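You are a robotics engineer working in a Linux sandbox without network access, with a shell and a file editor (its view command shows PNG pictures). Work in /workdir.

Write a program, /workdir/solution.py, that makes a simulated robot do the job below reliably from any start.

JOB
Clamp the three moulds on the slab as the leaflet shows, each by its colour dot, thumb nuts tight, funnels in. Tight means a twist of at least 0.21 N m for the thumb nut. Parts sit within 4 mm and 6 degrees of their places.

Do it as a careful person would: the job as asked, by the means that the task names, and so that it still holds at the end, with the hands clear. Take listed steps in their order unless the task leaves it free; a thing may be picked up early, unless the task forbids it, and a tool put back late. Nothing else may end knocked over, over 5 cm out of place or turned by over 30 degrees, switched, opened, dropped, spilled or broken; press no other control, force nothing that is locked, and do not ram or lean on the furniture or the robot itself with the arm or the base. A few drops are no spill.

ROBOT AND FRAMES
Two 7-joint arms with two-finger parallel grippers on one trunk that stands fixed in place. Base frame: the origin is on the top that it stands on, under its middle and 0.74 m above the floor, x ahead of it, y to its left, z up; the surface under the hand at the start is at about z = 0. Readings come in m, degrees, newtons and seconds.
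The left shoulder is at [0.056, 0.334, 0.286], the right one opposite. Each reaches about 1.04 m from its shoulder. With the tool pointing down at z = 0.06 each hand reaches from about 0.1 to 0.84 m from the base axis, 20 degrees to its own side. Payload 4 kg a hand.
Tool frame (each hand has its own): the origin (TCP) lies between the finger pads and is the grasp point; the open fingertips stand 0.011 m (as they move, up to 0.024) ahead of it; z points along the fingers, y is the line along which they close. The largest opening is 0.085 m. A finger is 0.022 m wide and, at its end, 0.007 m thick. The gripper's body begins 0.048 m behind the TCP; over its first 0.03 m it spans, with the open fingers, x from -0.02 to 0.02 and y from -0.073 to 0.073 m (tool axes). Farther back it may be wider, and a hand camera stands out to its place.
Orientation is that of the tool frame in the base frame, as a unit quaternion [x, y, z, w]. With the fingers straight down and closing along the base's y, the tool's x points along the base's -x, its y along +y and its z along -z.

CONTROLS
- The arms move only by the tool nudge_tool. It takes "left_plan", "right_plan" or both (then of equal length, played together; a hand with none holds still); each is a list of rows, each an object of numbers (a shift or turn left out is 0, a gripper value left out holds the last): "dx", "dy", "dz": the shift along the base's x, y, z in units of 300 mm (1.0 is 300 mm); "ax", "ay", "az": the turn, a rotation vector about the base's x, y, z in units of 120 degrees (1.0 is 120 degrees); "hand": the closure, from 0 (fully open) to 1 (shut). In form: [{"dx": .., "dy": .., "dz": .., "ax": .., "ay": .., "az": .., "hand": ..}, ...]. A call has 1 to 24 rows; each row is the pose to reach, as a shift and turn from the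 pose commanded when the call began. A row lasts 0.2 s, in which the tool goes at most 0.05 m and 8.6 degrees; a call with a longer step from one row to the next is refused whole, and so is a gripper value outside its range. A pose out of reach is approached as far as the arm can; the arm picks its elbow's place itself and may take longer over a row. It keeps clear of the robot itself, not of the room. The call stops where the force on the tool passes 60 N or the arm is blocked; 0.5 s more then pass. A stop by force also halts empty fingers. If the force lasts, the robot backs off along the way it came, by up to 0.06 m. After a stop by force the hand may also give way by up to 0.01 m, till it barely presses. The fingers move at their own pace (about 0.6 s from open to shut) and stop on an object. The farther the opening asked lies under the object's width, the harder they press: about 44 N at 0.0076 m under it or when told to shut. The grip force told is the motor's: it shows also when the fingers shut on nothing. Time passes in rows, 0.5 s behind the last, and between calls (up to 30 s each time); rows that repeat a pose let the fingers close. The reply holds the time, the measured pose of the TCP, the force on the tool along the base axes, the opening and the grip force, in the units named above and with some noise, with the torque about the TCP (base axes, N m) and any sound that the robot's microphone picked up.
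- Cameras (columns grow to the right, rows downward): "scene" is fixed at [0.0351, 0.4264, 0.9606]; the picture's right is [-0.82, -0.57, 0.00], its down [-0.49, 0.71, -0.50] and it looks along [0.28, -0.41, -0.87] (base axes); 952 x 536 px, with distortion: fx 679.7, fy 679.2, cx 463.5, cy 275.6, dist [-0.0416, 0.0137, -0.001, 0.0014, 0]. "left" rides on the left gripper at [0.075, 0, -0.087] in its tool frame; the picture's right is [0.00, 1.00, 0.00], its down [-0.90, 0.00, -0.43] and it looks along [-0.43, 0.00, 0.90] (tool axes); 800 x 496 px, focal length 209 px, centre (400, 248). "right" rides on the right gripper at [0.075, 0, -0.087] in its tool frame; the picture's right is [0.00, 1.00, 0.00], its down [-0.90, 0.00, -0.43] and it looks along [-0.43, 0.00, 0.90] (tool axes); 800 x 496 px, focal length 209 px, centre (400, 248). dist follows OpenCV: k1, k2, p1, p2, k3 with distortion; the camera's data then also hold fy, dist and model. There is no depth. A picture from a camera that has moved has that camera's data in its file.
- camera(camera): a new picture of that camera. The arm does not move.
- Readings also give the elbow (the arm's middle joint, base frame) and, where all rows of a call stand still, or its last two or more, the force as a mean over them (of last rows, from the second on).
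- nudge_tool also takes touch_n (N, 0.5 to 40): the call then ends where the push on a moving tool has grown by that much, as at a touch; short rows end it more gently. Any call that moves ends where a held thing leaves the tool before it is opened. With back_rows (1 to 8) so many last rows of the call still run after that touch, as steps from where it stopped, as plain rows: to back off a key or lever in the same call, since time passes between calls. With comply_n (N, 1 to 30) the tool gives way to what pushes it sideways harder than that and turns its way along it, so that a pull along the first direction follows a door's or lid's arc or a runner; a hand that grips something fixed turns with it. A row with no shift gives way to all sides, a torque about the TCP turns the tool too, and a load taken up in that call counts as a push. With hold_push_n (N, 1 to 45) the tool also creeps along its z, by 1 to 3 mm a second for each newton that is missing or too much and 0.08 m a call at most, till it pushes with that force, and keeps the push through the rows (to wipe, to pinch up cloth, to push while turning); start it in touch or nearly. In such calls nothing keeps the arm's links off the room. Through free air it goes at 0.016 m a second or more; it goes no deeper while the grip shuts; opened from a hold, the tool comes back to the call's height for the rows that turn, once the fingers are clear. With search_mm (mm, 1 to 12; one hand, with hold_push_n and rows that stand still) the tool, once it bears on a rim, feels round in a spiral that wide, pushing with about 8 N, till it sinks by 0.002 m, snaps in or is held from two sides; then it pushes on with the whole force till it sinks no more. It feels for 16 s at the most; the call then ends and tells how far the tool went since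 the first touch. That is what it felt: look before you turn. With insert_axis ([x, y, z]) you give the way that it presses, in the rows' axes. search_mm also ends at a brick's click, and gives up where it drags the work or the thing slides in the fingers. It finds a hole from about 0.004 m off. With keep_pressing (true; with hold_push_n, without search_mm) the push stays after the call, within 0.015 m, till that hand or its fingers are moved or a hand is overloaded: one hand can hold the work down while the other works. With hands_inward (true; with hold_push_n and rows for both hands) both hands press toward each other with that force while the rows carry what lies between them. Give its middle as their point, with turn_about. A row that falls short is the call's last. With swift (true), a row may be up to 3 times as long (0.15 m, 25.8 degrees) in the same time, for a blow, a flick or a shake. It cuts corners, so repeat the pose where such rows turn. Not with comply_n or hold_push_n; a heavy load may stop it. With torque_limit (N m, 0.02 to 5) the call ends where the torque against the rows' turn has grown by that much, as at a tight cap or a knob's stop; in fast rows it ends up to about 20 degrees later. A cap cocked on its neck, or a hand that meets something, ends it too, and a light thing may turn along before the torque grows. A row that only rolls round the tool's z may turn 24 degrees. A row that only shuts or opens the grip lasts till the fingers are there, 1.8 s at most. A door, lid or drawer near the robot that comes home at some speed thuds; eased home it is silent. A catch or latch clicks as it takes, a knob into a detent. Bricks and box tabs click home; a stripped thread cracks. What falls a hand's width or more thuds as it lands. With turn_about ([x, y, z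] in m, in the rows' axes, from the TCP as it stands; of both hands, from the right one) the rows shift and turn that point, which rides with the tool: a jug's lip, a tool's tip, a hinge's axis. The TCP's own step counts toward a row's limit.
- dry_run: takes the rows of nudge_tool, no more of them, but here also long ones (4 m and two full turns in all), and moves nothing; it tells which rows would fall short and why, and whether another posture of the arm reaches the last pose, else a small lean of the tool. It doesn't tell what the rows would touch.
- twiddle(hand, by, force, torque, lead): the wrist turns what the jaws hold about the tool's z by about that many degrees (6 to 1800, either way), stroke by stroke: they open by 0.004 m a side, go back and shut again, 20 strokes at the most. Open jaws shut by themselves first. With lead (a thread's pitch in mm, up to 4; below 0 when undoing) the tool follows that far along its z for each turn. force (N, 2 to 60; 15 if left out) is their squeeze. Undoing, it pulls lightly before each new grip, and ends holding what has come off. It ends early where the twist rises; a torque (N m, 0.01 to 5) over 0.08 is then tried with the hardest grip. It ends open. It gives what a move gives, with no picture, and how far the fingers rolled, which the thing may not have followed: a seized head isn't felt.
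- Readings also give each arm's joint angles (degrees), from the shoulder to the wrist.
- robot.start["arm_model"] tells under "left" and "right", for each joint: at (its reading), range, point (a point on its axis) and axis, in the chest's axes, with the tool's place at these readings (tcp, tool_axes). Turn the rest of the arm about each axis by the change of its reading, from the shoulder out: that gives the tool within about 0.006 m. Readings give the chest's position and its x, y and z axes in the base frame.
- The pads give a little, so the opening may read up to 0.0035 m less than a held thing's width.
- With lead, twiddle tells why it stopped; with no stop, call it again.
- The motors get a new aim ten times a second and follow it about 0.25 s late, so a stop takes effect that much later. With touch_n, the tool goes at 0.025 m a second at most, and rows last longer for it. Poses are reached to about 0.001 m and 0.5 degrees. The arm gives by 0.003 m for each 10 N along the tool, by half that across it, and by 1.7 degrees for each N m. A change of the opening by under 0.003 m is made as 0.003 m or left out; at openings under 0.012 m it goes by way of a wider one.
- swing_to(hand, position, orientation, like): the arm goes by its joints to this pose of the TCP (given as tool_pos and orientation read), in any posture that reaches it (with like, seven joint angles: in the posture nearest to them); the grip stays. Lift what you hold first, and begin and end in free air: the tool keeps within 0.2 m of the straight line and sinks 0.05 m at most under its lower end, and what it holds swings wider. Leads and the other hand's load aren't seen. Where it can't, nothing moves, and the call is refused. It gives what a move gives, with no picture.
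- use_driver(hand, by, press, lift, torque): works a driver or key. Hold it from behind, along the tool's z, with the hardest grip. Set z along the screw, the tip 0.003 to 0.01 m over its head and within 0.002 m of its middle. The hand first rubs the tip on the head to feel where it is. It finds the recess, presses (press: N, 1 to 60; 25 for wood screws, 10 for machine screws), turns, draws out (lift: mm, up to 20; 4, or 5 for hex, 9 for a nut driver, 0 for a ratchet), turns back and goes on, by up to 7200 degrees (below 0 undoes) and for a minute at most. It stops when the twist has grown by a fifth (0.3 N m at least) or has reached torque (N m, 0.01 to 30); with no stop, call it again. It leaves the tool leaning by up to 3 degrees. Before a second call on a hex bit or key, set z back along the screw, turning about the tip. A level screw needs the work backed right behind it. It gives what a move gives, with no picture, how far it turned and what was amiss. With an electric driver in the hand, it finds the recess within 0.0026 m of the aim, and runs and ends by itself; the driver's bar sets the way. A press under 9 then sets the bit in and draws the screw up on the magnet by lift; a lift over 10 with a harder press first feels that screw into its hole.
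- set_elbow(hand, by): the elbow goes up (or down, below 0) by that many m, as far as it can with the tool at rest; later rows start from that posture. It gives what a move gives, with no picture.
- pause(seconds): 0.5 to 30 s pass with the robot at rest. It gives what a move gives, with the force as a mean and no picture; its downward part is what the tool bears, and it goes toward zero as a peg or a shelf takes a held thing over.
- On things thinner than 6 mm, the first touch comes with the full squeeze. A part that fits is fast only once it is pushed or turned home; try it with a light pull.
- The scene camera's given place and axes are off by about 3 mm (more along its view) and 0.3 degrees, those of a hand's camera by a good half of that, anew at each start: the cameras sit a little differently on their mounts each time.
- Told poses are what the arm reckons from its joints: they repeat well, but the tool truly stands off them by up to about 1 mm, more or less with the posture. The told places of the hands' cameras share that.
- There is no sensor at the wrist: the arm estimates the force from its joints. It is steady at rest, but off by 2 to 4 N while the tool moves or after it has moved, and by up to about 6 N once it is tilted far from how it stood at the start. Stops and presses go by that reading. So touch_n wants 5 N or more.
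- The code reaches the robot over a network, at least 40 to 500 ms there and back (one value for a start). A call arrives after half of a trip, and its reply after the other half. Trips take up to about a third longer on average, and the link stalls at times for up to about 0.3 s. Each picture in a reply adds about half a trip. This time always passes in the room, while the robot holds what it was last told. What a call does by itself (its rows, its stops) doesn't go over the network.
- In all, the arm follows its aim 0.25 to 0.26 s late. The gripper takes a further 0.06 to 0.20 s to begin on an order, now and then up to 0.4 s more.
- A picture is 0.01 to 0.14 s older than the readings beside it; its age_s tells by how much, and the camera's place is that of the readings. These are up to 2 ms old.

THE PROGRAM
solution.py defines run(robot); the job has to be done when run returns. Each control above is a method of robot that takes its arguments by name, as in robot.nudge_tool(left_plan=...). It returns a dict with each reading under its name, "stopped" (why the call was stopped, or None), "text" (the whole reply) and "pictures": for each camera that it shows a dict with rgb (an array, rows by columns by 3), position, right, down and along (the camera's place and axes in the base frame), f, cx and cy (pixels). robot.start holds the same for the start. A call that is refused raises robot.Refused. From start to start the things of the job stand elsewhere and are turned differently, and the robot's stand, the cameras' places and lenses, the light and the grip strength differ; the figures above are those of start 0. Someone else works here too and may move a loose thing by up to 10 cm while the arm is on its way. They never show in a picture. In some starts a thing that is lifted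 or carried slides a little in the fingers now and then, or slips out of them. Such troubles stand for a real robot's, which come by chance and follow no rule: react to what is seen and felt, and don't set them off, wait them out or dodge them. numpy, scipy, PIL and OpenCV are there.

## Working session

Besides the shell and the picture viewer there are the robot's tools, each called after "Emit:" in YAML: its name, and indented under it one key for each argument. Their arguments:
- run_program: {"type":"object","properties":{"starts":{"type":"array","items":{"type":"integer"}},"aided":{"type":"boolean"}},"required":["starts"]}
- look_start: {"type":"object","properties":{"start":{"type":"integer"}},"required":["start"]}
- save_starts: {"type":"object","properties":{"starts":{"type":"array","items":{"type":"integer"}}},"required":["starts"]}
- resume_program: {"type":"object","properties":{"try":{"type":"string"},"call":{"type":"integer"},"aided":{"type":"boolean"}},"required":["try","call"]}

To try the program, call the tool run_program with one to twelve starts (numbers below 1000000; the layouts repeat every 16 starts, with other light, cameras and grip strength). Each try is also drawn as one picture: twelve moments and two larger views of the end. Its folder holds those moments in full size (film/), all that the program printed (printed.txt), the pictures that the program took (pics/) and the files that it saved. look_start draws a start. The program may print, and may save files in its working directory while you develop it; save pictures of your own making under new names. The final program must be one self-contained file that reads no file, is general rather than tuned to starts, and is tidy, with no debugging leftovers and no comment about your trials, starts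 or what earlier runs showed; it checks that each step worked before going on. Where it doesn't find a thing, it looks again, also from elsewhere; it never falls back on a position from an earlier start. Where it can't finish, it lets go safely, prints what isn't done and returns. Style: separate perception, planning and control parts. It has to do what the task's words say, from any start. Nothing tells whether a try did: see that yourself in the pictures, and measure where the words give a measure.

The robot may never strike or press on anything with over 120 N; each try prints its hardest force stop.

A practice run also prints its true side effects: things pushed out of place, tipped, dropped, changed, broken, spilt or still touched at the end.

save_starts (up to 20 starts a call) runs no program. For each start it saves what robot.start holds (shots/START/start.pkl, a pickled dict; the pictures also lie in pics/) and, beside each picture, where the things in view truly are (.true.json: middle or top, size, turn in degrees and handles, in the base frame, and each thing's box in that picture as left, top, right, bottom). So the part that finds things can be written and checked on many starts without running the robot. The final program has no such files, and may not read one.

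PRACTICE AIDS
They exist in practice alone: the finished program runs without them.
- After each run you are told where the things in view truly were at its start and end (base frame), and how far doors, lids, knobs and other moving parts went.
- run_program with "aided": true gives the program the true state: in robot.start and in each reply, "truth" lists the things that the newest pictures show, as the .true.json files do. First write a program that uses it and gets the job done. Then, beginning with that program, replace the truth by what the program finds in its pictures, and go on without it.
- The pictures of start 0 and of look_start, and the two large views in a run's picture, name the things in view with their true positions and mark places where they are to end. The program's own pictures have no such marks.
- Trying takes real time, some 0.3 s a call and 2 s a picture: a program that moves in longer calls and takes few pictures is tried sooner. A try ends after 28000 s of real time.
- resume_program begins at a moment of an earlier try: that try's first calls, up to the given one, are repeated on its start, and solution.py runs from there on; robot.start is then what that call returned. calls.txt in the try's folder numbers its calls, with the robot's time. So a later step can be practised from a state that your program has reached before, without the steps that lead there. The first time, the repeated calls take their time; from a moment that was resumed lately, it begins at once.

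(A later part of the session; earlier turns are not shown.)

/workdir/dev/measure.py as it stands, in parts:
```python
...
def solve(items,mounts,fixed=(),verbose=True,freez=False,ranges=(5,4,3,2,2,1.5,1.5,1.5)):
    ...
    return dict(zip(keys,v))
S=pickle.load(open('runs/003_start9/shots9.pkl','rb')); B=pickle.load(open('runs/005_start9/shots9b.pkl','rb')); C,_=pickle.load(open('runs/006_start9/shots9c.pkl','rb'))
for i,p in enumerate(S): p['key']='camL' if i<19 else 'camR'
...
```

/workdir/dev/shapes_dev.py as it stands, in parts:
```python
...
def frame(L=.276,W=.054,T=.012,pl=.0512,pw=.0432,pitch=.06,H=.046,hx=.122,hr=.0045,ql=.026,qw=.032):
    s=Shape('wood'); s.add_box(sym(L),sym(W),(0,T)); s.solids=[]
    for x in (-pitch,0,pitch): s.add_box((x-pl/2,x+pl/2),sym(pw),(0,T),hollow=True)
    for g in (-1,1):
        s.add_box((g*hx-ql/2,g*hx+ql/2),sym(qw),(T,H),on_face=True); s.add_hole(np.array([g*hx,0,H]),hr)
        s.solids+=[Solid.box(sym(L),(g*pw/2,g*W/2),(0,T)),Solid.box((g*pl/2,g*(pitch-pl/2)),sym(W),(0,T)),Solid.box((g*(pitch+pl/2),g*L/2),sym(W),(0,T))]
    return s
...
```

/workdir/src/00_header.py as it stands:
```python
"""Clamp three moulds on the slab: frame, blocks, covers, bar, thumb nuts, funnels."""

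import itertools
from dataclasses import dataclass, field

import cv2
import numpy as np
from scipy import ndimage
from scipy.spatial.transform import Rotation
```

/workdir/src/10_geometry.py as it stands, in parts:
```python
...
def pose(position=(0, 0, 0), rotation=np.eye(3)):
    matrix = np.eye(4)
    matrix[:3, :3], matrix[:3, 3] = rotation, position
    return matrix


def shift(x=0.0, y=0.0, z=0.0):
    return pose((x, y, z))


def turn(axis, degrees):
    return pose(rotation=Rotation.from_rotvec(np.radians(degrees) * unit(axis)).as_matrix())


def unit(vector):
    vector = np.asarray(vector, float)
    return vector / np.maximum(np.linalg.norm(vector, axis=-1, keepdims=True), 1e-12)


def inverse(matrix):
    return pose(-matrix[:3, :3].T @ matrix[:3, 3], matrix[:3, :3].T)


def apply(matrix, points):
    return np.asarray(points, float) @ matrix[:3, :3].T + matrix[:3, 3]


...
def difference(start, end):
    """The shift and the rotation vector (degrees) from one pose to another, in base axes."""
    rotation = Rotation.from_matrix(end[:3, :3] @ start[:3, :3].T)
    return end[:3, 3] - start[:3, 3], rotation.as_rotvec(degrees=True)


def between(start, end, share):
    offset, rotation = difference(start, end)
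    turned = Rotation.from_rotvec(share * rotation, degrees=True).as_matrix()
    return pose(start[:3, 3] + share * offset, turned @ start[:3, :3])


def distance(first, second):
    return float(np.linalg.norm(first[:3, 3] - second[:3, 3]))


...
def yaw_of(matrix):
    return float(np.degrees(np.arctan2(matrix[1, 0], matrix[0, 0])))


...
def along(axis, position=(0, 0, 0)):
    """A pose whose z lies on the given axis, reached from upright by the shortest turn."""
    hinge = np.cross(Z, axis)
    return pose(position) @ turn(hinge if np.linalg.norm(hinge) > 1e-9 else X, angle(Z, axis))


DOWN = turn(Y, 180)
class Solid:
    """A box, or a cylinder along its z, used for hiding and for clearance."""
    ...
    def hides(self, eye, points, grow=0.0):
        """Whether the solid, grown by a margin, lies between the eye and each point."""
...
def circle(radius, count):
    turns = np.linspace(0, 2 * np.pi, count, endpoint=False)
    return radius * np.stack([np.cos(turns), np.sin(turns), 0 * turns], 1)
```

```bash
cd /workdir && cat > src/20_parts.py <<'EOF'
# ============================================================================
# The parts and the robot's body
# ============================================================================

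COLOURS = ("pink", "blue", "yellow")
SLAB_TOP, STUD_TOP, STUD_X = 0.0205, 0.090, 0.122
PITCH = 0.060  # between pockets, dots and funnel holes
STATIONS = (-PITCH, 0.0, PITCH)
DOT_Y = -0.041
RAIL, POST = 0.012, 0.046
BLOCK, PIN, COVER, BAR, HOLDER = 0.0237, 0.006, 0.022, 0.012, 0.027
BAR_TOP = SLAB_TOP + POST + BAR
NUT, SPOUT, FUNNEL = 0.017, 0.016, 0.044


def span(length, middle=0.0):
    return middle - length / 2, middle + length / 2


class Shape:
    """A part's rigid form: its sharp edges, its turned profiles and the solids that fill it."""

    def __init__(self, size):
        self.size = np.array(size)
        self.solids, self.profiles = [], []
        self.edges = np.zeros((0, 13))  # point, tangent, both faces' normals, drawn on a face

    def add_edge(self, points, tangents, first, second, on_face=False):
        columns = tuple(np.broadcast_arrays(points, tangents, first, second))
        flags = np.full((len(points), 1), float(on_face))
        self.edges = np.vstack([self.edges, np.hstack(columns + (flags,))])

    def add_line(self, start, end, first, second):
        length = np.linalg.norm(end - start)
        shares = np.linspace(0.002 / length, 1 - 0.002 / length, int(np.clip(length / 0.003, 2, 50)))
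        self.add_edge(start + shares[:, None] * (end - start), unit(end - start), first, second)

    def add_box(self, xs, ys, zs, hollow=False, footless=False):
        """The edges of a block or, if hollow, of a pocket that goes right through."""
        spans = (xs, ys, zs)
        for axis, i, j in itertools.product(range(3), (0, 1), (0, 1)):
            if (hollow and axis == 2) or (footless and axis != 2 and j == 0):
                continue
            a, b = [other for other in range(3) if other != axis]
            ends = np.zeros((2, 3))
            ends[:, axis], ends[:, a], ends[:, b] = spans[axis], spans[a][i], spans[b][j]
            first = np.eye(3)[a] * (2 * i - 1) * (-1 if hollow else 1)
            self.add_line(*ends, first, np.eye(3)[b] * (2 * j - 1))

    def add_block(self, xs, ys, zs, footless=False):
        self.add_box(xs, ys, zs, footless=footless)
        self.solids.append(Solid.box(xs, ys, zs))

    def add_hole(self, centre, radius, facing=Z):
        ring = circle(1.0, 16)
        self.add_edge(np.array(centre) + radius * ring, np.cross(Z, ring), facing, -ring, True)

    def outline(self, eye):
        """Rows of point, tangent, way out of the material and on-face flag, as seen from the eye."""
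        point, tangent, first, second, on_face = np.split(self.edges, [3, 6, 9, 12], axis=1)
        view = unit(eye - point)
        facing_first, facing_second = (first * view).sum(1), (second * view).sum(1)
        shown = np.where(on_face[:, 0] > 0, facing_first > 0.2, facing_first * facing_second < 0)
        rows = [np.hstack([point, tangent, np.where(on_face > 0, second, first + second), on_face])[shown]]
        for profile, centre in self.profiles:
            rows += [flanks(low, high, centre, eye) for low, high in zip(profile, profile[1:])]
        rows = np.vstack(rows)
        for solid in self.solids:
            rows = rows[~solid.hides(eye, rows[:, :3], -0.0003)]
        return rows


def flanks(low, high, centre, eye):
    """The two lines along which the eye grazes a cone, given by (radius, height) at both ends."""
    (outward, upward), offset = unit([high[1] - low[1], low[0] - high[0]]), eye - centre
    count = min(int(np.linalg.norm(high - low) / 0.002), 12)
    if outward < 0.1 or count < 2:
        return np.zeros((0, 10))
    cosine = (low[0] - upward * (offset[2] - low[1]) / outward) / max(np.hypot(*offset[:2]), 1e-6)
    if abs(cosine) > 0.98:
        return np.zeros((0, 10))
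    rows = []
    for side in (-1, 1):
        bearing = np.arctan2(offset[1], offset[0]) + side * np.arccos(cosine)
        radial = np.array([np.cos(bearing), np.sin(bearing), 0])
        start, end = (centre + radius * radial + height * Z for radius, height in (low, high))
        rest = np.r_[unit(end - start), outward * radial + upward * Z, 0]
        rows += [np.r_[start + share * (end - start), rest] for share in np.linspace(0.1, 0.9, count)]
    return np.array(rows)


def slab_shape():
    shape = Shape((0.310, 0.110, SLAB_TOP))
    shape.add_block(span(0.310), span(0.110), (0, SLAB_TOP))
    for x in STATIONS:
        shape.add_hole((x, DOT_Y, SLAB_TOP), 0.0079)
    for x in (-STUD_X, STUD_X):
        shape.solids.append(Solid.rod((x, 0, SLAB_TOP), (x, 0, STUD_TOP), 0.004))
    return shape


def frame_shape():
    shape = Shape((0.276, 0.054, POST))
    length, width = 0.0512, 0.0432  # of a pocket
    shape.add_box(span(0.276), span(0.0542), (0, RAIL))
    for x in STATIONS:
        shape.add_box(span(length, x), span(width), (0, RAIL), hollow=True)
    for side in (-1, 1):
        shape.add_block(span(0.0262, side * STUD_X), span(0.0321), (RAIL, POST), footless=True)
        shape.add_hole((side * STUD_X, 0, POST), 0.0044)
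        shape.solids += [
            Solid.box(span(0.276), (side * width / 2, side * 0.027), (0, RAIL)),
            Solid.box(span(PITCH - length, side * PITCH / 2), span(0.054), (0, RAIL)),
            Solid.box((side * (PITCH + length / 2), side * 0.138), span(0.054), (0, RAIL))]
    return shape


def plank_shape(length, width, height, holes=(), radius=0.0):
    shape = Shape((length, width, height))
    shape.add_block(span(length), span(width), (0, height))
    for x in holes:
        shape.add_hole((x, 0, height), radius)
    return shape


def block_shape():
    shape = plank_shape(0.0502, 0.0422, BLOCK)
    for side in (-1, 1):
        foot = np.array([side * 0.0185, side * 0.0145, BLOCK])
        shape.solids.append(Solid.rod(foot, foot + PIN * Z, 0.003))
    return shape


def nut_shape():
    shape = Shape((0.031, 0.0285, NUT))
    ring = circle(1.0, 48)
    ring *= 0.0148 + 0.0011 * np.cos(6 * np.arctan2(ring[:, 1:2], ring[:, :1]))
    tangents = unit(np.roll(ring, -1, 0) - np.roll(ring, 1, 0))
    for height, facing in ((0.0048, -Z), (NUT, Z)):
        shape.add_edge(ring + height * Z, tangents, facing, np.cross(tangents, Z))
    shape.add_hole((0, 0, NUT), 0.0042)
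    shape.solids += [Solid.rod((0, 0, 0.0048), (0, 0, NUT), 0.0137), Solid.rod((0, 0, 0), (0, 0, 0.0048), 0.008)]
    return shape


def funnel_shape():
    shape = Shape((0.036, 0.036, FUNNEL))
    profile = np.array([(0.0042, 0), (0.0042, SPOUT), (0.009, SPOUT), (0.009, 0.018), (0.018, 0.032), (0.018, FUNNEL)])
    shape.profiles.append((profile, np.zeros(3)))
    for before, corner, after, count in (((0, 0), *profile[:2], 10), (*profile[1:4], 20),
                                         (*profile[3:6], 40), (*profile[4:6], (0, FUNNEL), 40)):
        ring = circle(1.0, count)
        normals = [unit((b[1] - a[1]) * ring + (a[0] - b[0]) * Z) for a, b in ((before, corner), (corner, after))]
        shape.add_edge(corner[0] * ring + corner[1] * Z, np.cross(Z, ring), *normals)
    shape.solids += [Solid.rod((0, 0, low), (0, 0, high), radius) for low, high, radius in (
        (0, SPOUT, 0.0042), (SPOUT, 0.025, 0.009), (0.025, 0.032, 0.0135), (0.032, FUNNEL, 0.018))]
    return shape


def leaflet_shape():
    shape = Shape((0.420, 0.193, 0.265))
    board = shift(y=-0.096) @ turn(X, 60)
    shape.add_box(span(0.420), (0, 0.305), (-0.003, 0))
    for column in (0, 3, 6, 9):
        shape.edges[:, column:column + 3] = shape.edges[:, column:column + 3] @ board[:3, :3].T
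    shape.edges[:, :3] += board[:3, 3]
    shape.solids += [Solid.box(span(0.420), (0, 0.305), (-0.003, 0)).moved(board),
                     Solid.box(span(0.420), span(0.193), (0, 0.004)), Solid.box(span(0.36), (-0.01, 0.03), (0, 0.14))]
    return shape


SHAPES = {
    "slab": slab_shape(),
    "frame": frame_shape(),
    "block": block_shape(),
    "cover": plank_shape(0.0501, 0.0421, COVER, (0,), 0.007),
    "bar": plank_shape(0.276, 0.0322, BAR, STATIONS + (-STUD_X, STUD_X), 0.0046),
    "holder": plank_shape(0.170, 0.0441, HOLDER, STATIONS, 0.0047),
    "nut": nut_shape(),
    "funnel": funnel_shape(),
    "leaflet": leaflet_shape(),
}


@dataclass(eq=False)
class Thing:
    """A part on the bench; the origin of its pose is the middle of its foot."""

    kind: str
    pose: np.ndarray
    colour: str = ""
    fitted: bool = False  # it is in its place in the assembly

    @property
    def shape(self):
        return SHAPES[self.kind]

    @property
    def name(self):
        return f"{self.colour} {self.kind}".strip()

    @property
    def middle(self):
        return apply(self.pose, self.shape.size[2] / 2 * Z)

    def solids(self):
        return [solid.moved(self.pose) for solid in self.shape.solids]


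TRUNK = [Solid.rod((0, 0, 0), (0, 0, 0.055), 0.052), Solid.rod((0, 0, 0), (0, 0, 0.08), 0.04),
         Solid.box((-0.11, 0.08), span(0.065), (0.075, 0.115)), Solid.rod((0, 0, 0.1), (-0.16, 0, 0.72), 0.02),
         Solid.box((-0.19, -0.06), span(0.28), (0.72, 0.92))]
CAMERA_IN_TOOL = np.array([0.075, 0.0, -0.087])
FULL_OPENING = 0.085
FINGER_WIDTH = 0.022


def finger_reach(opening):
    """How far the fingertips stand ahead of the tool's origin; they swing on 57 mm links."""
    return -0.0325 + np.sqrt(0.0572 ** 2 - (opening / 2 - 0.005) ** 2)


def hand_balls(opening):
    """Rows of centre and radius, in the tool frame, that cover the gripper and its camera."""
    tip, half = finger_reach(opening), opening / 2
    balls = [(0, y, -0.069, 0.022) for y in (-0.018, 0, 0.018)]
    balls += [(0, 0, z, 0.04) for z in (-0.12, -0.15, -0.19, -0.23, -0.27)]
    balls += [(0.079, 0, -0.098, 0.022), (0.05, 0, -0.113, 0.01), (-0.042, 0, -0.1, 0.024)]
    balls += [(0.058, y, -0.152, 0.024) for y in (-0.028, 0, 0.028)]
    for side in (-1, 1):
        for back, thickness in ((0.001, 0.007), (0.008, 0.010), (0.016, 0.011), (0.026, 0.011), (0.036, 0.011)):
            balls += [(x, side * (half + y), tip - back, 0.001)
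                      for x in (-0.01, -0.0033, 0.0033, 0.01) for y in (0.001, thickness - 0.001)]
        knuckle = np.array([half + 0.009, tip - 0.049])
        for share in (0, 0.33, 0.67, 1):
            y, z = (1 - share) * knuckle + share * np.array([0.015, -0.075])
            balls += [(x, side * y, z, 0.011) for x in (-0.009, 0.009)]
            y, z = (1 - share) * (knuckle + [0.012, -0.003]) + share * np.array([0.064, -0.08])
            balls.append((0, side * y, z, 0.013))
    return np.array(balls)


EOF
cat > src/40_planning.py <<'EOF'
# ============================================================================
# Planning: kinematics, clearance, routes and the choice of grasps
# ============================================================================

SWIVELS = np.array([0, 15, -15, 30, -30, 50, -50, 70, -70])


class Chain:
    """One arm's kinematics; joint angles are in radians, one posture to a row."""

    def __init__(self, model, chest):
        self.reference, self.limits = np.radians(model["at"]), np.radians(model["range"])
        self.points, self.axes = np.array(model["point"]) + chest, unit(model["axis"])
        self.cross = np.array([np.cross(np.eye(3), axis) for axis in self.axes])
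        self.tool = pose(np.array(model["tcp"]) + chest, Rotation.from_matrix(np.array(model["tool_axes"]).T).as_matrix())
        points, axes, tool = (value[0] for value in self.forward(np.zeros((1, 7))))
        self.signs, self.upright_tool = np.sign([axes[i, 2 - i % 2] for i in range(7)]), tool[:3, :3]
        self.shoulder = np.r_[points[0, :2], points[1, 2]]
        self.upper, self.fore, self.hand = np.diff([points[1, 2], points[3, 2], points[5, 2], tool[2, 3]])
        self.column = Solid.rod(self.shoulder * [1, 1, 0], self.shoulder, 0.05)

    def forward(self, joints):
        """Each joint's point and axis, and the tool's pose."""
        change, link = joints - self.reference, np.tile(np.eye(4), (len(joints), 1, 1))
        points, axes = np.empty((2, len(joints), 7, 3))
        for i, cross in enumerate(self.cross):
            rotation = link[:, :3, :3]
            points[:, i], axes[:, i] = rotation @ self.points[i] + link[:, :3, 3], rotation @ self.axes[i]
            sine, cosine = np.sin(change[:, i, None, None]), np.cos(change[:, i, None, None])
            rotation[:] = rotation @ (np.eye(3) + sine * cross + (1 - cosine) * (cross @ cross))
            link[:, :3, 3] = points[:, i] - rotation @ self.points[i]
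        return points, axes, link @ self.tool

    def tool_at(self, joints):
        return self.forward(joints[None])[2][0]

    def follow(self, joints, target, rounds=3):
        """The postures after the least joint motion to a pose, and whether each is valid there."""
        for _ in range(rounds):
            points, axes, tool = self.forward(joints)
            rotation = Rotation.from_matrix(target[:3, :3] @ tool[:, :3, :3].transpose(0, 2, 1)).as_rotvec()
            error = np.hstack([target[:3, 3] - tool[:, :3, 3], rotation])
            rates = np.concatenate([np.cross(axes, tool[:, None, :3, 3] - points), axes], 2)
            normal = rates.transpose(0, 2, 1) @ rates + 1e-5 * np.eye(6)
            joints = joints + (rates @ np.linalg.solve(normal, error[..., None]))[..., 0]
        return joints, (np.abs(error).max(1) < 0.002) & (self.leeway(joints) > 2)

    def leeway(self, joints):
        """Degrees from the nearest joint limit or from the straight wrist and elbow."""
        to_limit = np.minimum(joints - self.limits[:, 0], self.limits[:, 1] - joints).min(-1)
        return np.degrees(np.minimum(to_limit, np.minimum(np.abs(joints[..., 5]) - 0.1, joints[..., 3] - 0.25)))

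    def postures(self, target):
        """Postures that reach a pose, from elbow up to elbow well aside, with their swivels."""
        wrist = target[:3, 3] - self.hand * target[:3, 2] - self.shoulder
        reach = np.linalg.norm(wrist)
        if not 0.235 < reach < self.upper + self.fore - 0.004:
            return np.zeros((0, 7)), np.zeros(0)
        cosine = (self.upper ** 2 + reach ** 2 - self.fore ** 2) / (2 * self.upper * reach)
        aside, swivel = unit(np.cross(Z, wrist)), np.radians(SWIVELS)[:, None]
        outward = np.cos(swivel) * np.cross(wrist / reach, aside) + np.sin(swivel) * aside
        upper = cosine * wrist / reach + np.sqrt(1 - cosine ** 2) * outward
        fore = unit(wrist - self.upper * upper)
        hinge = unit(np.cross(upper, fore))
        shoulder = euler_zyz(np.stack([np.cross(hinge, upper), hinge, upper], 2))
        leaning_back = np.abs(shoulder[:, 2]) > 2.2
        shoulder[leaning_back] = shoulder[leaning_back] * [1, -1, 1] - np.pi * np.sign(shoulder[leaning_back]) * [1, 0, 1]
        hand = euler_zyz(np.stack([np.cross(hinge, fore), hinge, fore], 1) @ target[:3, :3] @ self.upright_tool.T)
        joints = np.column_stack([shoulder, np.arccos((upper * fore).sum(1)), hand]) * self.signs
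        joints, valid = self.follow(joints, target, 5)
        return joints[valid], SWIVELS[valid]

    def balls(self, joints, tool_balls):
        """Centres and radii of balls that cover the arm, then of those that ride on the tool."""
        points, axes, tool = self.forward(joints)
        centres = [points[:, i] + reach * axes[:, i] for i in (1, 3, 5) for reach in (-0.025, 0.025)]
        centres += [points[:, i] + share * (points[:, i + 2] - points[:, i]) for i, count in ((1, 8), (3, 7))
                    for share in np.arange(1, count) / count]
        radii = [0.056] * 4 + [0.046] * 2 + [0.053] * 7 + [0.047] * 6
        riding = tool_balls[:, :3] @ tool[:, :3, :3].transpose(0, 2, 1) + tool[:, None, :3, 3]
        return np.concatenate([np.stack(centres, 1), riding], 1), np.r_[radii, tool_balls[:, 3]]


ARM_BALLS = 19
FAR_BALLS = np.r_[4:6, 16:ARM_BALLS]  # the arm's balls that can meet its own column


def euler_zyz(rotations):
    return np.column_stack([np.arctan2(rotations[:, 1, 2], rotations[:, 0, 2]),
                            np.arccos(np.clip(rotations[:, 2, 2], -1, 1)),
                            np.arctan2(rotations[:, 2, 1], -rotations[:, 2, 0])])


def load_balls(kind, in_tool):
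    """Small balls along the edges of a held part, in the tool frame."""
    points = SHAPES[kind].edges[::4, :3]
    return np.column_stack([apply(in_tool, points), np.full(len(points), 0.001)])


class Space:
    """What one arm has to keep clear of."""

    def __init__(self, chain, things, clutter, other_chain, other_joints):
        self.chain, self.clutter = chain, clutter
        self.solids = [solid for thing in things for solid in thing.solids()]
        self.centres = np.array([solid.place[:3, 3] for solid in self.solids]).reshape(-1, 3)
        self.extents = np.array([np.linalg.norm(solid.half) for solid in self.solids])
        self.body = TRUNK + [other_chain.column]
        centres, radii = other_chain.balls(other_joints[None], hand_balls(FULL_OPENING))
        self.other = np.column_stack([centres[0], radii])[radii > 0.012]

    def room(self, joints, tool_balls):
        """For each posture, the least free distance; the arm and the robot's body count with margins."""
        centres, radii = self.chain.balls(joints, tool_balls)
        padded = radii + np.where(np.arange(len(radii)) < ARM_BALLS, 0.012, np.where(radii > 0.02, 0.005, 0))
        gaps = np.minimum(centres[..., 2], self.clutter.gap(centres))
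        gaps = np.minimum(gaps, np.minimum(centres[..., 0] + 0.35, 0.92 - np.abs(centres[..., 1])))
        low = (centres[..., 2] - padded).min(0) < 0.32
        if low.any() and self.solids:
            points = centres[:, low]
            outside = np.maximum(points.min((0, 1)) - self.centres, self.centres - points.max((0, 1))).max(1)
            for index in np.flatnonzero(outside < self.extents + 0.1):
                gaps[:, low] = np.minimum(gaps[:, low], self.solids[index].gap(points))
        body = np.min([solid.gap(centres) for solid in self.body], 0)
        far = np.r_[FAR_BALLS, ARM_BALLS:len(radii)]
        body[:, far] = np.minimum(body[:, far], self.chain.column.gap(centres[:, far]))
        big = radii > 0.012
        apart = np.linalg.norm(centres[:, big, None] - self.other[:, :3], axis=3) - self.other[:, 3]
        body[:, big] = np.minimum(body[:, big], apart.min(2) - 0.02)
        return np.minimum(gaps - padded, body - radii - 0.008).min(1)

    def glide(self, joints, start, end, tool_balls):
        """The postures after a straight move of the tool, and the room on the way (-1 if it fails)."""
        offset, rotation = difference(start, end)
        steps = int(max(np.linalg.norm(offset) / 0.015, np.linalg.norm(rotation) / 5)) + 1
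        way, valid = [joints], np.ones(len(joints), bool)
        for step in range(1, steps + 1):
            joints, reached = self.chain.follow(joints, between(start, end, step / steps))
            way.append(joints)
            valid &= reached
        room = self.room(np.concatenate(way), tool_balls).reshape(steps + 1, -1).min(0)
        return joints, np.where(valid, room, -1.0)

    def can_swing(self, start, end, tool_balls, margin):
        """Whether the joints can go straight from one posture to another."""
        steps = int(np.abs((end - start) * [1, 1, 1, 1, 0.6, 0.6, 0.4]).max() / 0.035) + 3
        way = np.linspace(start, end, steps)
        tools = self.chain.forward(way)[2]
        if (tools[:, 2, 2] > max(tools[0, 2, 2], tools[-1, 2, 2], -0.8) + 0.15).any():
            return False
        needed = np.minimum(margin, self.room(way[[0, -1]], tool_balls) - 0.003)
        eased = np.array([np.linalg.norm(tools[:, :3, 3] - tools[i, :3, 3], axis=1) for i in (0, -1)])
        needed = np.minimum(margin, (needed[:, None] + 0.25 * eased).min(0))
        return all((self.room(way[i::4], tool_balls) > needed[i::4]).all() for i in range(min(4, steps)))

    def route(self, start, end, tool_balls, margin=0.022):
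        """Postures to swing through, ending with the given one, or None."""
        def free(first, second):
            return self.can_swing(first, second, tool_balls, margin)

        if free(start, end):
            return [end]
        stops = self.raised([start, (start + end) / 2, end])
        stops = [stop for stop in stops if self.room(stop[None], tool_balls)[0] > margin]
        nodes, links = [start] + stops + [end], {}
        lengths = np.abs(np.array(nodes)[:, None] - np.array(nodes)).max(2) + 0.25
        lengths[0, -1] = lengths[-1, 0] = 0
        for _ in range(150):
            before = shortest_path(lengths, directed=False, indices=0, return_predecessors=True)[1]
            path = [len(nodes) - 1]
            while before[path[0]] >= 0:
                path.insert(0, before[path[0]])
            if len(path) == 1:
                return None
            for pair in zip(path, path[1:]):
                if pair not in links:
                    links[pair] = free(nodes[pair[0]], nodes[pair[1]])
                if not links[pair]:
                    lengths[pair] = lengths[pair[::-1]] = 0
                    break
            else:
                return [nodes[index] for index in path[1:]]
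        return None

    def raised(self, postures):
        """Possible stops on a route: above the given postures, and drawn to a handy reach."""
        stops = []
        for joints in postures:
            tool = self.chain.tool_at(joints)
            outward = (tool[:3, 3] - self.chain.shoulder) * [1, 1, 0]
            for rise, reach in itertools.product((0.04, 0.1, 0.2, 0.32), (None, 0.3, 0.48)):
                target = shift(z=rise) @ tool
                if reach is not None:
                    target = along(tool[:3, 2] * [1, 1, -1] * [-1, -1, 1]).T @ pose(rotation=tool[:3, :3])
                    target[:3, 3] = tool[:3, 3] + unit(outward) * reach - outward + rise * Z
                moved = joints[None]
                for share in (0.25, 0.5, 0.75, 1):
                    moved, valid = self.chain.follow(moved, between(tool, target, share))
                if valid[0]:
                    stops.append(moved[0])
        return stops

    def stance(self, target, rise, tool_balls, near):
        """The best posture for going straight down by rise to a pose: (cost, posture above) or None."""
        joints, swivels = self.chain.postures(target)
        if len(joints):
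            valid = self.room(joints, tool_balls) > 0
            joints, swivels = joints[valid], swivels[valid]
        if not len(joints):
            return None
        above, room = self.glide(joints, target, shift(z=rise) @ target, tool_balls)
        lifted = joints + 0.25 * (above - joints)
        spare = np.minimum(self.room(lifted, tool_balls), self.room(above, tool_balls))
        leeway = np.minimum(self.chain.leeway(joints), self.chain.leeway(above))
        cost = (np.abs(swivels) / 60 + np.maximum(0, 15 - leeway) / 6 + np.maximum(0, 0.012 - spare) / 0.006
                + np.abs(above - near).max(1) / 3)
        cost[room <= 0] = np.inf
        best = cost.argmin()
        return (cost[best], above[best]) if np.isfinite(cost[best]) else None


EOF
sed -i 's/^from scipy import ndimage/from scipy import ndimage\nfrom scipy.sparse.csgraph import shortest_path/' src/00_header.py
cat > /tmp/t.py <<'EOF'
for f in ('00_header','10_geometry','20_parts','40_planning'): exec(open(f'src/{f}.py').read())
import pickle,time
st=pickle.load(open('shots/9/start.pkl','rb'))
C={s:Chain(st['arm_model'][s],np.array(st['chest position'])) for s in ('left','right')}
for s in C:
    q=np.radians(st[s+'_joint angles']); print(np.round(C[s].tool_at(q),3)[:3,3],st[s+'_tool_pos'])
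    t=time.time(); j,sw=C[s].postures(shift(.35,.1,.1)@turn(Z,90)@DOWN); print(np.round(np.degrees(j)),sw,time.time()-t)
print([round(finger_reach(g),4) for g in (0,.01,.028,.036,.042,.054,.085)], len(hand_balls(.05)))
EOF
python3 /tmp/t.py
```

```text
[0.401 0.226 0.281] [0.4005, 0.226, 0.2815]
[[ 38.  26.  -0. 118.  -0.  36.  52.]
 [ 16.  30. -30. 117.  23.  39.  29.]
 [ 61.  28.  31. 119. -23.  39.  75.]
 [  2.  38. -52. 117.  42.  47.  11.]
 [ 76.  35.  55. 119. -40.  46.  93.]
 [ -6.  51. -73. 116.  58.  61.  -5.]
 [ 86.  47.  76. 119. -55.  61. 108.]
 [ -9.  64. -88. 116.  68.  77. -15.]
 [ 89.  61.  92. 120. -64.  78. 118.]] [  0  15 -15  30 -30  50 -50  70 -70] 0.00206756591796875
[ 0.431 -0.159  0.299] [0.4318, -0.1588, 0.2998]
[[  56.   40.   -0.   88.    0.   51. -146.]
 [  69.   42.   22.   89.  -18.   53. -131.]
 [  43.   43.  -22.   88.   18.   53. -161.]
 [  80.   46.   42.   89.  -34.   59. -118.]
 [  90.   55.   65.   90.  -52.   70. -106.]
 [  94.   66.   83.   90.  -66.   84.  -97.]
 [  21.   69.  -81.   87.   68.   83.  166.]] [  0  15 -15  30  50  70 -70] 0.0019443035125732422
[np.float64(0.0245), np.float64(0.0247), np.float64(0.024), np.float64(0.0232), np.float64(0.0224), np.float64(0.0203), np.float64(0.0107)] 118
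```

```bash
cd /workdir && python3 - <<'EOF'
p='src/40_planning.py'; s=open(p).read()
s=s.replace("target = along(tool[:3, 2] * [1, 1, -1] * [-1, -1, 1]).T @ pose(rotation=tool[:3, :3])","target = inverse(along(-tool[:3, 2])) @ pose(rotation=tool[:3, :3])")
open(p,'w').write(s)
import pickle
B=pickle.load(open('runs/005_start9/shots9b.pkl','rb')); print([(p['name'],p['read']['left_finger_gap']) for p in B[11:17]])
EOF
cat > src/50_control.py <<'EOF'
# ============================================================================
# Control: the arms' moves, grips and pictures
# ============================================================================

class Trouble(Exception):
    """A step did not go as planned."""


class Link:
    """Passes calls to the robot and keeps its latest readings."""

    def __init__(self, robot):
        self.robot, self.readings = robot, robot.start

    def call(self, control, **arguments):
        try:
            reply = getattr(self.robot, control)(**arguments)
        except self.robot.Refused as refusal:
            raise Trouble(f"{control} was refused: {refusal}") from refusal
        if "left_tool_pos" in reply:
            self.readings = reply
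        return reply


class Arm:
    """One arm with its gripper and its camera."""

    def __init__(self, link, side):
        self.link, self.side = link, side
        start = link.robot.start
        self.chain = Chain(start["arm_model"][side], np.array(start["chest position"]))
        self.mount_error = np.eye(4)
        self.camera_offsets = []

    def reading(self, name):
        return self.link.readings[f"{self.side}_{name}"]

    @property
    def pose(self):
        return pose(self.reading("tool_pos"), Rotation.from_quat(self.reading("orientation")).as_matrix())

    @property
    def joints(self):
        return np.radians(self.reading("joint angles"))

    @property
    def opening(self):
        return float(self.reading("finger_gap"))

    @staticmethod
    def row(offset=(0, 0, 0), rotation=(0, 0, 0), closure=None):
        values = np.r_[np.array(offset) / 0.3, np.array(rotation) / 120]
        row = dict(zip(("dx", "dy", "dz", "ax", "ay", "az"), map(float, values)))
        return row if closure is None else {**row, "hand": float(closure)}

    def play(self, rows, **options):
        return self.link.call("nudge_tool", **{f"{self.side}_plan": rows}, **options)

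    def nudge(self, offset=(0, 0, 0), rotation=(0, 0, 0), step=0.035, **options):
        """Shift and turn the tool; returns why it stopped early, or None."""
        offset, rotation = np.array(offset, float), np.array(rotation, float)
        count = int(max(np.linalg.norm(offset) / step, np.linalg.norm(rotation) / 7)) + 1
        calls = (count - 1) // 24 + 1
        shares = np.arange(1, -(-count // calls) + 1) / -(-count // calls) / calls
        for _ in range(calls):
            reply = self.play([self.row(share * offset, share * rotation) for share in shares], **options)
            if reply["stopped"]:
                return reply["stopped"]
        return None

    def move(self, target, step=0.035):
        """Go straight to a pose through free air."""
        stopped = self.nudge(*difference(self.pose, target), step)
        offset, rotation = difference(self.pose, target)
        if stopped or np.linalg.norm(offset) > 0.005 or np.linalg.norm(rotation) > 2:
            raise Trouble(f"the {self.side} hand did not get there ({stopped or 'out of reach'})")

    def reaches(self, *targets):
        """Whether the robot itself expects straight moves through these poses to succeed."""
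        rows = [self.row(*difference(self.pose, target)) for target in targets]
        return "fall short" not in self.link.call("dry_run", **{f"{self.side}_plan": rows})["text"]

    def swing(self, joints):
        """Go by the joints to a posture, in stages short enough to keep near the straight line."""
        start, end = self.joints, joints
        way = self.chain.forward(np.linspace(start, end, 21))[2][:, :3, 3]
        bow = np.linalg.norm(way - np.linspace(way[0], way[-1], 21), axis=1).max()
        if bow > 0.12 or way[:, 2].min() < min(way[0, 2], way[-1, 2]) - 0.025:
            self.swing((start + end) / 2)
            self.swing(end)
            return
        target = self.chain.tool_at(end)
        reply = self.link.call("swing_to", hand=self.side, position=target[:3, 3].tolist(), like=np.degrees(end).tolist(),
                               orientation=Rotation.from_matrix(target[:3, :3]).as_quat().tolist())
        if reply["stopped"] or distance(self.pose, target) > 0.01:
            raise Trouble(f"the {self.side} arm did not finish its swing ({reply['stopped']})")

    def set_opening(self, opening):
        closure = float(np.interp(opening, OPENINGS, CLOSURES))
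        self.play([self.row(closure=closure)] * 2)

    def look(self):
        """A picture from the hand's camera."""
        return self.view_of(self.link.call("camera", camera=self.side)["pictures"][self.side])


OPENINGS, CLOSURES = (0, 0.0853), (1, 0)

EOF
cat > dev/collect.py <<'EOF'
import pickle, time
class NoClutter:
    def gap(self,c): return np.full(c.shape[:-1],1.0)
KINDS={'clamping slab':'slab','pocket frame':'frame','clamp bar':'bar','funnel holder':'holder','small funnel':'funnel','thumb nut':'nut','leaflet':'leaflet'}
def truth_things(lst):
    out=[]
    for t in lst:
        n=t['name']; col=''
        if 'mould' in n: col,_,k=n.split()
        elif n in KINDS: k=KINDS[n]
        else: continue
        yaw=t['yaw']+(90 if k=='holder' else 0)
        z=t['foot_top_z'][0] if t['tilt']==0 else 0
        out.append(Thing(k,shift(t['centre'][0],t['centre'][1],z)@turn(Z,yaw),col))
    return out
def run(robot):
    link=Link(robot); arms={s:Arm(link,s) for s in ('left','right')}
    seen={}; shots=[]
    def note(r):
        for t in r.get('truth',[]): seen[(t['name'],tuple(t['centre']))]=t
    note(robot.start)
    def keep(p,cam,tag):
        p=dict(p); p['cam']=cam; p['tag']=tag; p['read']={k:v for k,v in link.readings.items() if k not in('pictures','truth','arm_model')}; shots.append(p)
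    def snap(cam,tag):
        r=robot.camera(camera=cam); note(r); keep(r['pictures'][cam],cam,tag)
    for c,p in robot.start['pictures'].items(): keep(p,c,'start')
    def space(a,things):
        o=arms['left' if a.side=='right' else 'right']; return Space(a.chain,things,NoClutter(),o.chain,o.joints)
    hb=hand_balls(FULL_OPENING)
    def go(a,target,things,rise=0.0):
        sp=space(a,things); st=sp.stance(target,rise,hb,a.joints)
        if st is None: return False
        end,room=sp.glide(a.joints[None],a.pose,shift(z=rise)@target,hb)
        if room[0]>0.02 and np.abs(end[0]-st[1]).max()<0.35:
            a.move(shift(z=rise)@target,0.045); return True
        rt=sp.route(a.joints,st[1],hb)
        if rt is None: print('no route'); return False
        for q in rt: a.swing(q)
        return True
    for a in arms.values(): a.move(shift(z=max(0,0.33-a.pose[2,3]))@a.pose)
    park={}
    order=sorted(arms.values(),key=lambda a:abs(a.pose[1,3]))
    for a in order:
        g=1 if a.side=='left' else -1
        for x,y in ((0.28,0.12),(0.56,0.13),(0.53,0.48),(0.27,0.6)):
            park[a.side]=shift(x,g*y,0.33)@turn(Z,90*g)@DOWN
            if go(a,park[a.side],[]): snap(a.side,'survey')
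            else: print('survey skip',a.side,x,y)
    snap('scene','survey'); print('survey done',link.readings['clock'])
    things=truth_things(seen.values()); lst=list(seen.values())
    for t in lst:
        if 'tin' in t['name'] or 'jar' in t['name']: print(t)
    cur=None
    for t in sorted(things,key=lambda t:-t.pose[1,3]):
        if t.kind=='leaflet': continue
        best=None
        for a in arms.values():
            sp=space(a,things)
            for flip in (0,180)+((90,270) if t.kind in('nut','funnel') else ()):
                for pitch in (0,25,-25):
                    T=pose(t.pose[:3,3])@shift(z=0.11 if t.kind not in('slab',) else 0.15)@turn(Z,yaw_of(t.pose)+flip)@DOWN@turn(Y,pitch)
                    st=sp.stance(T,0.02,hb,a.joints)
                    if st and (best is None or st[0]+abs(pitch)/15+(a is not cur)<best[0]): best=(st[0]+abs(pitch)/15+(a is not cur),a,T)
        if best is None: print('cannot view',t.name); continue
        a=best[1]
        try:
            if cur is not None and cur is not a: go(cur,park[cur.side],things)
            cur=a
            if go(a,best[2],things): snap(a.side,t.name)
        except Trouble as e: print(t.name,e)
    for c in (0.2,0.35,0.5,0.65,0.8):
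        go(cur,park[cur.side],things) if c==0.2 else None
        cur.play([cur.row(closure=c)]*2); print(c,cur.opening,end='; ')
    pickle.dump(dict(shots=shots,truth=lst,model=robot.start['arm_model'],chest=robot.start['chest position']),open('data.pkl','wb'))
EOF
cat src/00_header.py src/10_geometry.py src/20_parts.py src/40_planning.py src/50_control.py dev/collect.py > solution.py
```

```text
[('hand open', 0.0853), ('hand shut', 0.0), ('shut', 0.0), ('hand half 90', 0.0428), ('half', 0.0428), ('hand open 90', 0.0848)]
```

Emit:
run_program:
  starts: [160,161,163,171]
  aided: true

```text
start 160: the program ran to its end; ended at 96 s after 55 calls; force stops 0; side effects: none; picture: runs/007_start160/film.png
truly, at the start (base frame, m): clamping slab middle [0.356, -0.039, 0.045], turned -171.0 degrees; pocket frame middle [0.434, 0.104, 0.023], turned 174.0 degrees; clamp bar middle [0.269, -0.264, 0.006], turned -10.0 degrees; pink mould block middle [0.636, 0.282, 0.015], turned -74.0 degrees; pink mould cover middle [0.504, 0.416, 0.011], turned -60.0 degrees; small funnel middle [0.168, -0.247, 0.023], turned -170.0 degrees; blue mould block middle [0.376, 0.338, 0.015], turned 43.0 degrees; blue mould cover middle [0.184, 0.262, 0.011], turned 29.0 degrees; small funnel middle [0.233, -0.246, 0.034], turned -67.0 degrees; yellow mould block middle [0.472, 0.253, 0.015], turned -61.0 degrees; yellow mould cover middle [0.341, 0.208, 0.011], turned -142.0 degrees; small funnel middle [0.355, -0.425, 0.022], turned 177.0 degrees; thumb nut middle [0.279, -0.487, 0.009], turned -77.0 degrees; thumb nut middle [0.401, -0.498, 0.009], turned -122.0 degrees; leaflet middle [0.664, -0.175, 0.133], turned -93.0 degrees; funnel holder middle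 [0.37, -0.37, 0.014], turned -90.0 degrees
truly, at the end (base frame, m): clamping slab middle [0.356, -0.039, 0.045], turned -171.0 degrees; pocket frame middle [0.434, 0.104, 0.023], turned 174.0 degrees; clamp bar middle [0.269, -0.264, 0.006], turned -10.0 degrees; pink mould block middle [0.636, 0.282, 0.015], turned -74.0 degrees; pink mould cover middle [0.504, 0.416, 0.011], turned -60.0 degrees; small funnel middle [0.168, -0.247, 0.023], turned -170.0 degrees; blue mould block middle [0.376, 0.338, 0.015], turned 43.0 degrees; blue mould cover middle [0.184, 0.262, 0.011], turned 29.0 degrees; small funnel middle [0.233, -0.246, 0.034], turned -67.0 degrees; yellow mould block middle [0.472, 0.253, 0.015], turned -61.0 degrees; yellow mould cover middle [0.341, 0.208, 0.011], turned -142.0 degrees; small funnel middle [0.355, -0.425, 0.022], turned 177.0 degrees; thumb nut middle [0.279, -0.487, 0.009], turned -77.0 degrees; thumb nut middle [0.401, -0.498, 0.009], turned -122.0 degrees; funnel holder middle [0.37, -0.37, 0.014], turned -90.0 degrees
survey done 27.9
{'name': 'orange marmalade jar', 'centre': [0.66, -0.61, 0.052], 'size': [0.072, 0.072, 0.103], 'yaw': -107.0, 'tilt': 0, 'foot_top_z': [0.0, 0.103]}
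{'name': 'wood stain tin', 'centre': [0.68, 0.45, 0.059], 'size': [0.108, 0.108, 0.118], 'yaw': -78.0, 'tilt': 0, 'foot_top_z': [0.0, 0.118]}
cannot view holder
0.2 0.0679; 0.35 0.0552; 0.5 0.0418; 0.65 0.0301; 0.8 0.017;

start 161: the program ran to its end; ended at 91 s after 55 calls; force stops 0; side effects: none; picture: runs/007_start161/film.png
truly, at the start (base frame, m): clamping slab middle [0.28, 0.139, 0.045], turned 12.0 degrees; pocket frame middle [0.39, 0.453, 0.023], turned -9.0 degrees; clamp bar middle [0.324, 0.005, 0.006], turned -6.0 degrees; pink mould block middle [0.072, 0.56, 0.015], turned -174.0 degrees; pink mould cover middle [0.201, 0.603, 0.011], turned -73.0 degrees; small funnel middle [0.259, -0.031, 0.022], turned 21.0 degrees; blue mould block middle [0.326, 0.325, 0.015], turned 130.0 degrees; blue mould cover middle [0.366, 0.557, 0.011], turned -9.0 degrees; small funnel middle [0.316, -0.032, 0.015], turned -9.0 degrees; yellow mould block middle [0.442, 0.28, 0.015], turned -81.0 degrees; yellow mould cover middle [0.321, 0.678, 0.011], turned 17.0 degrees; small funnel middle [0.533, -0.043, 0.022], turned -1.0 degrees; thumb nut middle [0.382, -0.169, 0.009], turned -59.0 degrees; thumb nut middle [0.549, -0.136, 0.009], turned 58.0 degrees; funnel holder middle [0.31, -0.079, 0.014], turned -96.0 degrees; leaflet middle [0.656, 0.285, 0.133], turned -87.0 degrees
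truly, at the end (base frame, m): clamping slab middle [0.28, 0.139, 0.045], turned 12.0 degrees; pocket frame middle [0.39, 0.453, 0.023], turned -9.0 degrees; clamp bar middle [0.324, 0.005, 0.006], turned -6.0 degrees; pink mould block middle [0.072, 0.56, 0.015], turned -174.0 degrees; pink mould cover middle [0.201, 0.603, 0.011], turned -73.0 degrees; small funnel middle [0.259, -0.031, 0.022], turned 21.0 degrees; blue mould block middle [0.326, 0.325, 0.015], turned 130.0 degrees; blue mould cover middle [0.366, 0.557, 0.011], turned -9.0 degrees; small funnel middle [0.316, -0.032, 0.015], turned -9.0 degrees; yellow mould block middle [0.442, 0.28, 0.015], turned -81.0 degrees; yellow mould cover middle [0.321, 0.678, 0.011], turned 17.0 degrees; small funnel middle [0.533, -0.043, 0.022], turned -1.0 degrees; thumb nut middle [0.382, -0.169, 0.009], turned -59.0 degrees; thumb nut middle [0.549, -0.136, 0.009], turned 58.0 degrees
survey done 33.7
{'name': 'orange marmalade jar', 'centre': [0.66, -0.31, 0.052], 'size': [0.072, 0.072, 0.103], 'yaw': -107.0, 'tilt': 0, 'foot_top_z': [0.0, 0.103]}
{'name': 'wood stain tin', 'centre': [0.68, 0.75, 0.059], 'size': [0.108, 0.108, 0.118], 'yaw': -78.0, 'tilt': 0, 'foot_top_z': [0.0, 0.118]}
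0.2 0.0684; 0.35 0.0553; 0.5 0.0425; 0.65 0.0304; 0.8 0.0173;

start 163: the program ran to its end; ended at 134 s after 58 calls; force stops 0; side effects: none; picture: runs/007_start163/film.png
truly, at the start (base frame, m): clamping slab middle [0.215, 0.029, 0.045], turned -93.0 degrees; pocket frame middle [0.357, 0.068, 0.023], turned 90.0 degrees; clamp bar middle [0.204, -0.418, 0.006], turned -1.0 degrees; pink mould block middle [0.269, 0.295, 0.015], turned 55.0 degrees; pink mould cover middle [0.334, 0.414, 0.011], turned -137.0 degrees; small funnel middle [0.136, -0.195, 0.022], turned -33.0 degrees; blue mould block middle [0.002, 0.241, 0.015], turned -48.0 degrees; blue mould cover middle [0.026, 0.163, 0.011], turned -96.0 degrees; small funnel middle [0.274, -0.181, 0.022], turned -26.0 degrees; yellow mould block middle [0.16, 0.26, 0.015], turned -142.0 degrees; yellow mould cover middle [0.381, 0.53, 0.011], turned 135.0 degrees; small funnel middle [0.384, -0.201, 0.012], turned 16.0 degrees; thumb nut middle [-0.002, -0.215, 0.009], turned 158.0 degrees; thumb nut middle [0.177, -0.348, 0.009], turned 106.0 degrees; wood stain tin middle [0.58, 0.55, 0.059], turned -78.0 degrees; leaflet middle [0.566, -0.031, 0.133], turned -90.0 degrees
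truly, at the end (base frame, m): clamping slab middle [0.215, 0.029, 0.045], turned -93.0 degrees; pocket frame middle [0.357, 0.068, 0.023], turned 90.0 degrees; clamp bar middle [0.204, -0.418, 0.006], turned -1.0 degrees; pink mould block middle [0.269, 0.295, 0.015], turned 55.0 degrees; pink mould cover middle [0.334, 0.414, 0.011], turned -137.0 degrees; small funnel middle [0.136, -0.195, 0.022], turned -33.0 degrees; blue mould block middle [0.002, 0.241, 0.015], turned -48.0 degrees; blue mould cover middle [0.026, 0.163, 0.011], turned -96.0 degrees; small funnel middle [0.274, -0.181, 0.022], turned -26.0 degrees; yellow mould block middle [0.16, 0.26, 0.015], turned -142.0 degrees; yellow mould cover middle [0.381, 0.53, 0.011], turned 135.0 degrees; small funnel middle [0.384, -0.201, 0.012], turned 16.0 degrees; thumb nut middle [-0.002, -0.215, 0.009], turned 158.0 degrees; thumb nut middle [0.177, -0.348, 0.009], turned 106.0 degrees; lid middle [0.56, -0.51, 0.1], turned -107.0 degrees; wood stain tin middle [0.58, 0.55, 0.059], turned -78.0 degrees
survey done 36.3
{'name': 'wood stain tin', 'centre': [0.58, 0.55, 0.059], 'size': [0.108, 0.108, 0.118], 'yaw': -78.0, 'tilt': 0, 'foot_top_z': [0.0, 0.118]}
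{'name': 'orange marmalade jar', 'centre': [0.56, -0.51, 0.052], 'size': [0.072, 0.072, 0.103], 'yaw': -107.0, 'tilt': 0, 'foot_top_z': [0.0, 0.103]}
cannot view yellow block
cannot view blue block
cannot view bar
0.2 0.0685; 0.35 0.0552; 0.5 0.0424; 0.65 0.0304; 0.8 0.0173;

start 171: the program ran to its end; ended at 116 s after 57 calls; force stops 0; side effects: none; picture: runs/007_start171/film.png
truly, at the start (base frame, m): clamping slab middle [0.366, 0.202, 0.045], turned -89.0 degrees; pocket frame middle [0.625, 0.228, 0.023], turned -11.0 degrees; clamp bar middle [0.251, 0.003, 0.006], turned -80.0 degrees; pink mould block middle [0.718, -0.01, 0.015], turned -131.0 degrees; pink mould cover middle [0.612, -0.052, 0.011], turned -114.0 degrees; small funnel middle [0.088, 0.118, 0.012], turned -157.0 degrees; blue mould block middle [0.461, -0.113, 0.015], turned 53.0 degrees; blue mould cover middle [0.504, 0.016, 0.011], turned -84.0 degrees; small funnel middle [0.247, 0.041, 0.034], turned 143.0 degrees; yellow mould block middle [0.852, -0.025, 0.015], turned -5.0 degrees; yellow mould cover middle [0.697, -0.241, 0.011], turned 88.0 degrees; small funnel middle [0.086, -0.023, 0.012], turned -89.0 degrees; thumb nut middle [0.008, 0.15, 0.009], turned -8.0 degrees; thumb nut middle [0.089, -0.138, 0.009], turned -65.0 degrees; leaflet middle [0.436, -0.264, 0.133], turned 179.0 degrees; funnel holder middle [0.149, 0.059, 0.014], turned 180.0 degrees
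truly, at the end (base frame, m): clamping slab middle [0.366, 0.202, 0.045], turned -89.0 degrees; pocket frame middle [0.625, 0.228, 0.023], turned -11.0 degrees; clamp bar middle [0.251, 0.003, 0.006], turned -80.0 degrees; pink mould block middle [0.718, -0.01, 0.015], turned -131.0 degrees; pink mould cover middle [0.612, -0.052, 0.011], turned -114.0 degrees; small funnel middle [0.088, 0.118, 0.012], turned -157.0 degrees; blue mould block middle [0.461, -0.113, 0.015], turned 53.0 degrees; blue mould cover middle [0.504, 0.016, 0.011], turned -84.0 degrees; small funnel middle [0.247, 0.041, 0.034], turned 143.0 degrees; yellow mould block middle [0.852, -0.025, 0.015], turned -5.0 degrees; yellow mould cover middle [0.697, -0.241, 0.011], turned 88.0 degrees; small funnel middle [0.086, -0.023, 0.012], turned -89.0 degrees; thumb nut middle [0.008, 0.15, 0.009], turned -8.0 degrees; thumb nut middle [0.089, -0.138, 0.009], turned -65.0 degrees
survey done 33.2
cannot view funnel
cannot view yellow block
cannot view yellow cover
0.2 0.0684; 0.35 0.0551; 0.5 0.0425; 0.65 0.0303; 0.8 0.017;
```

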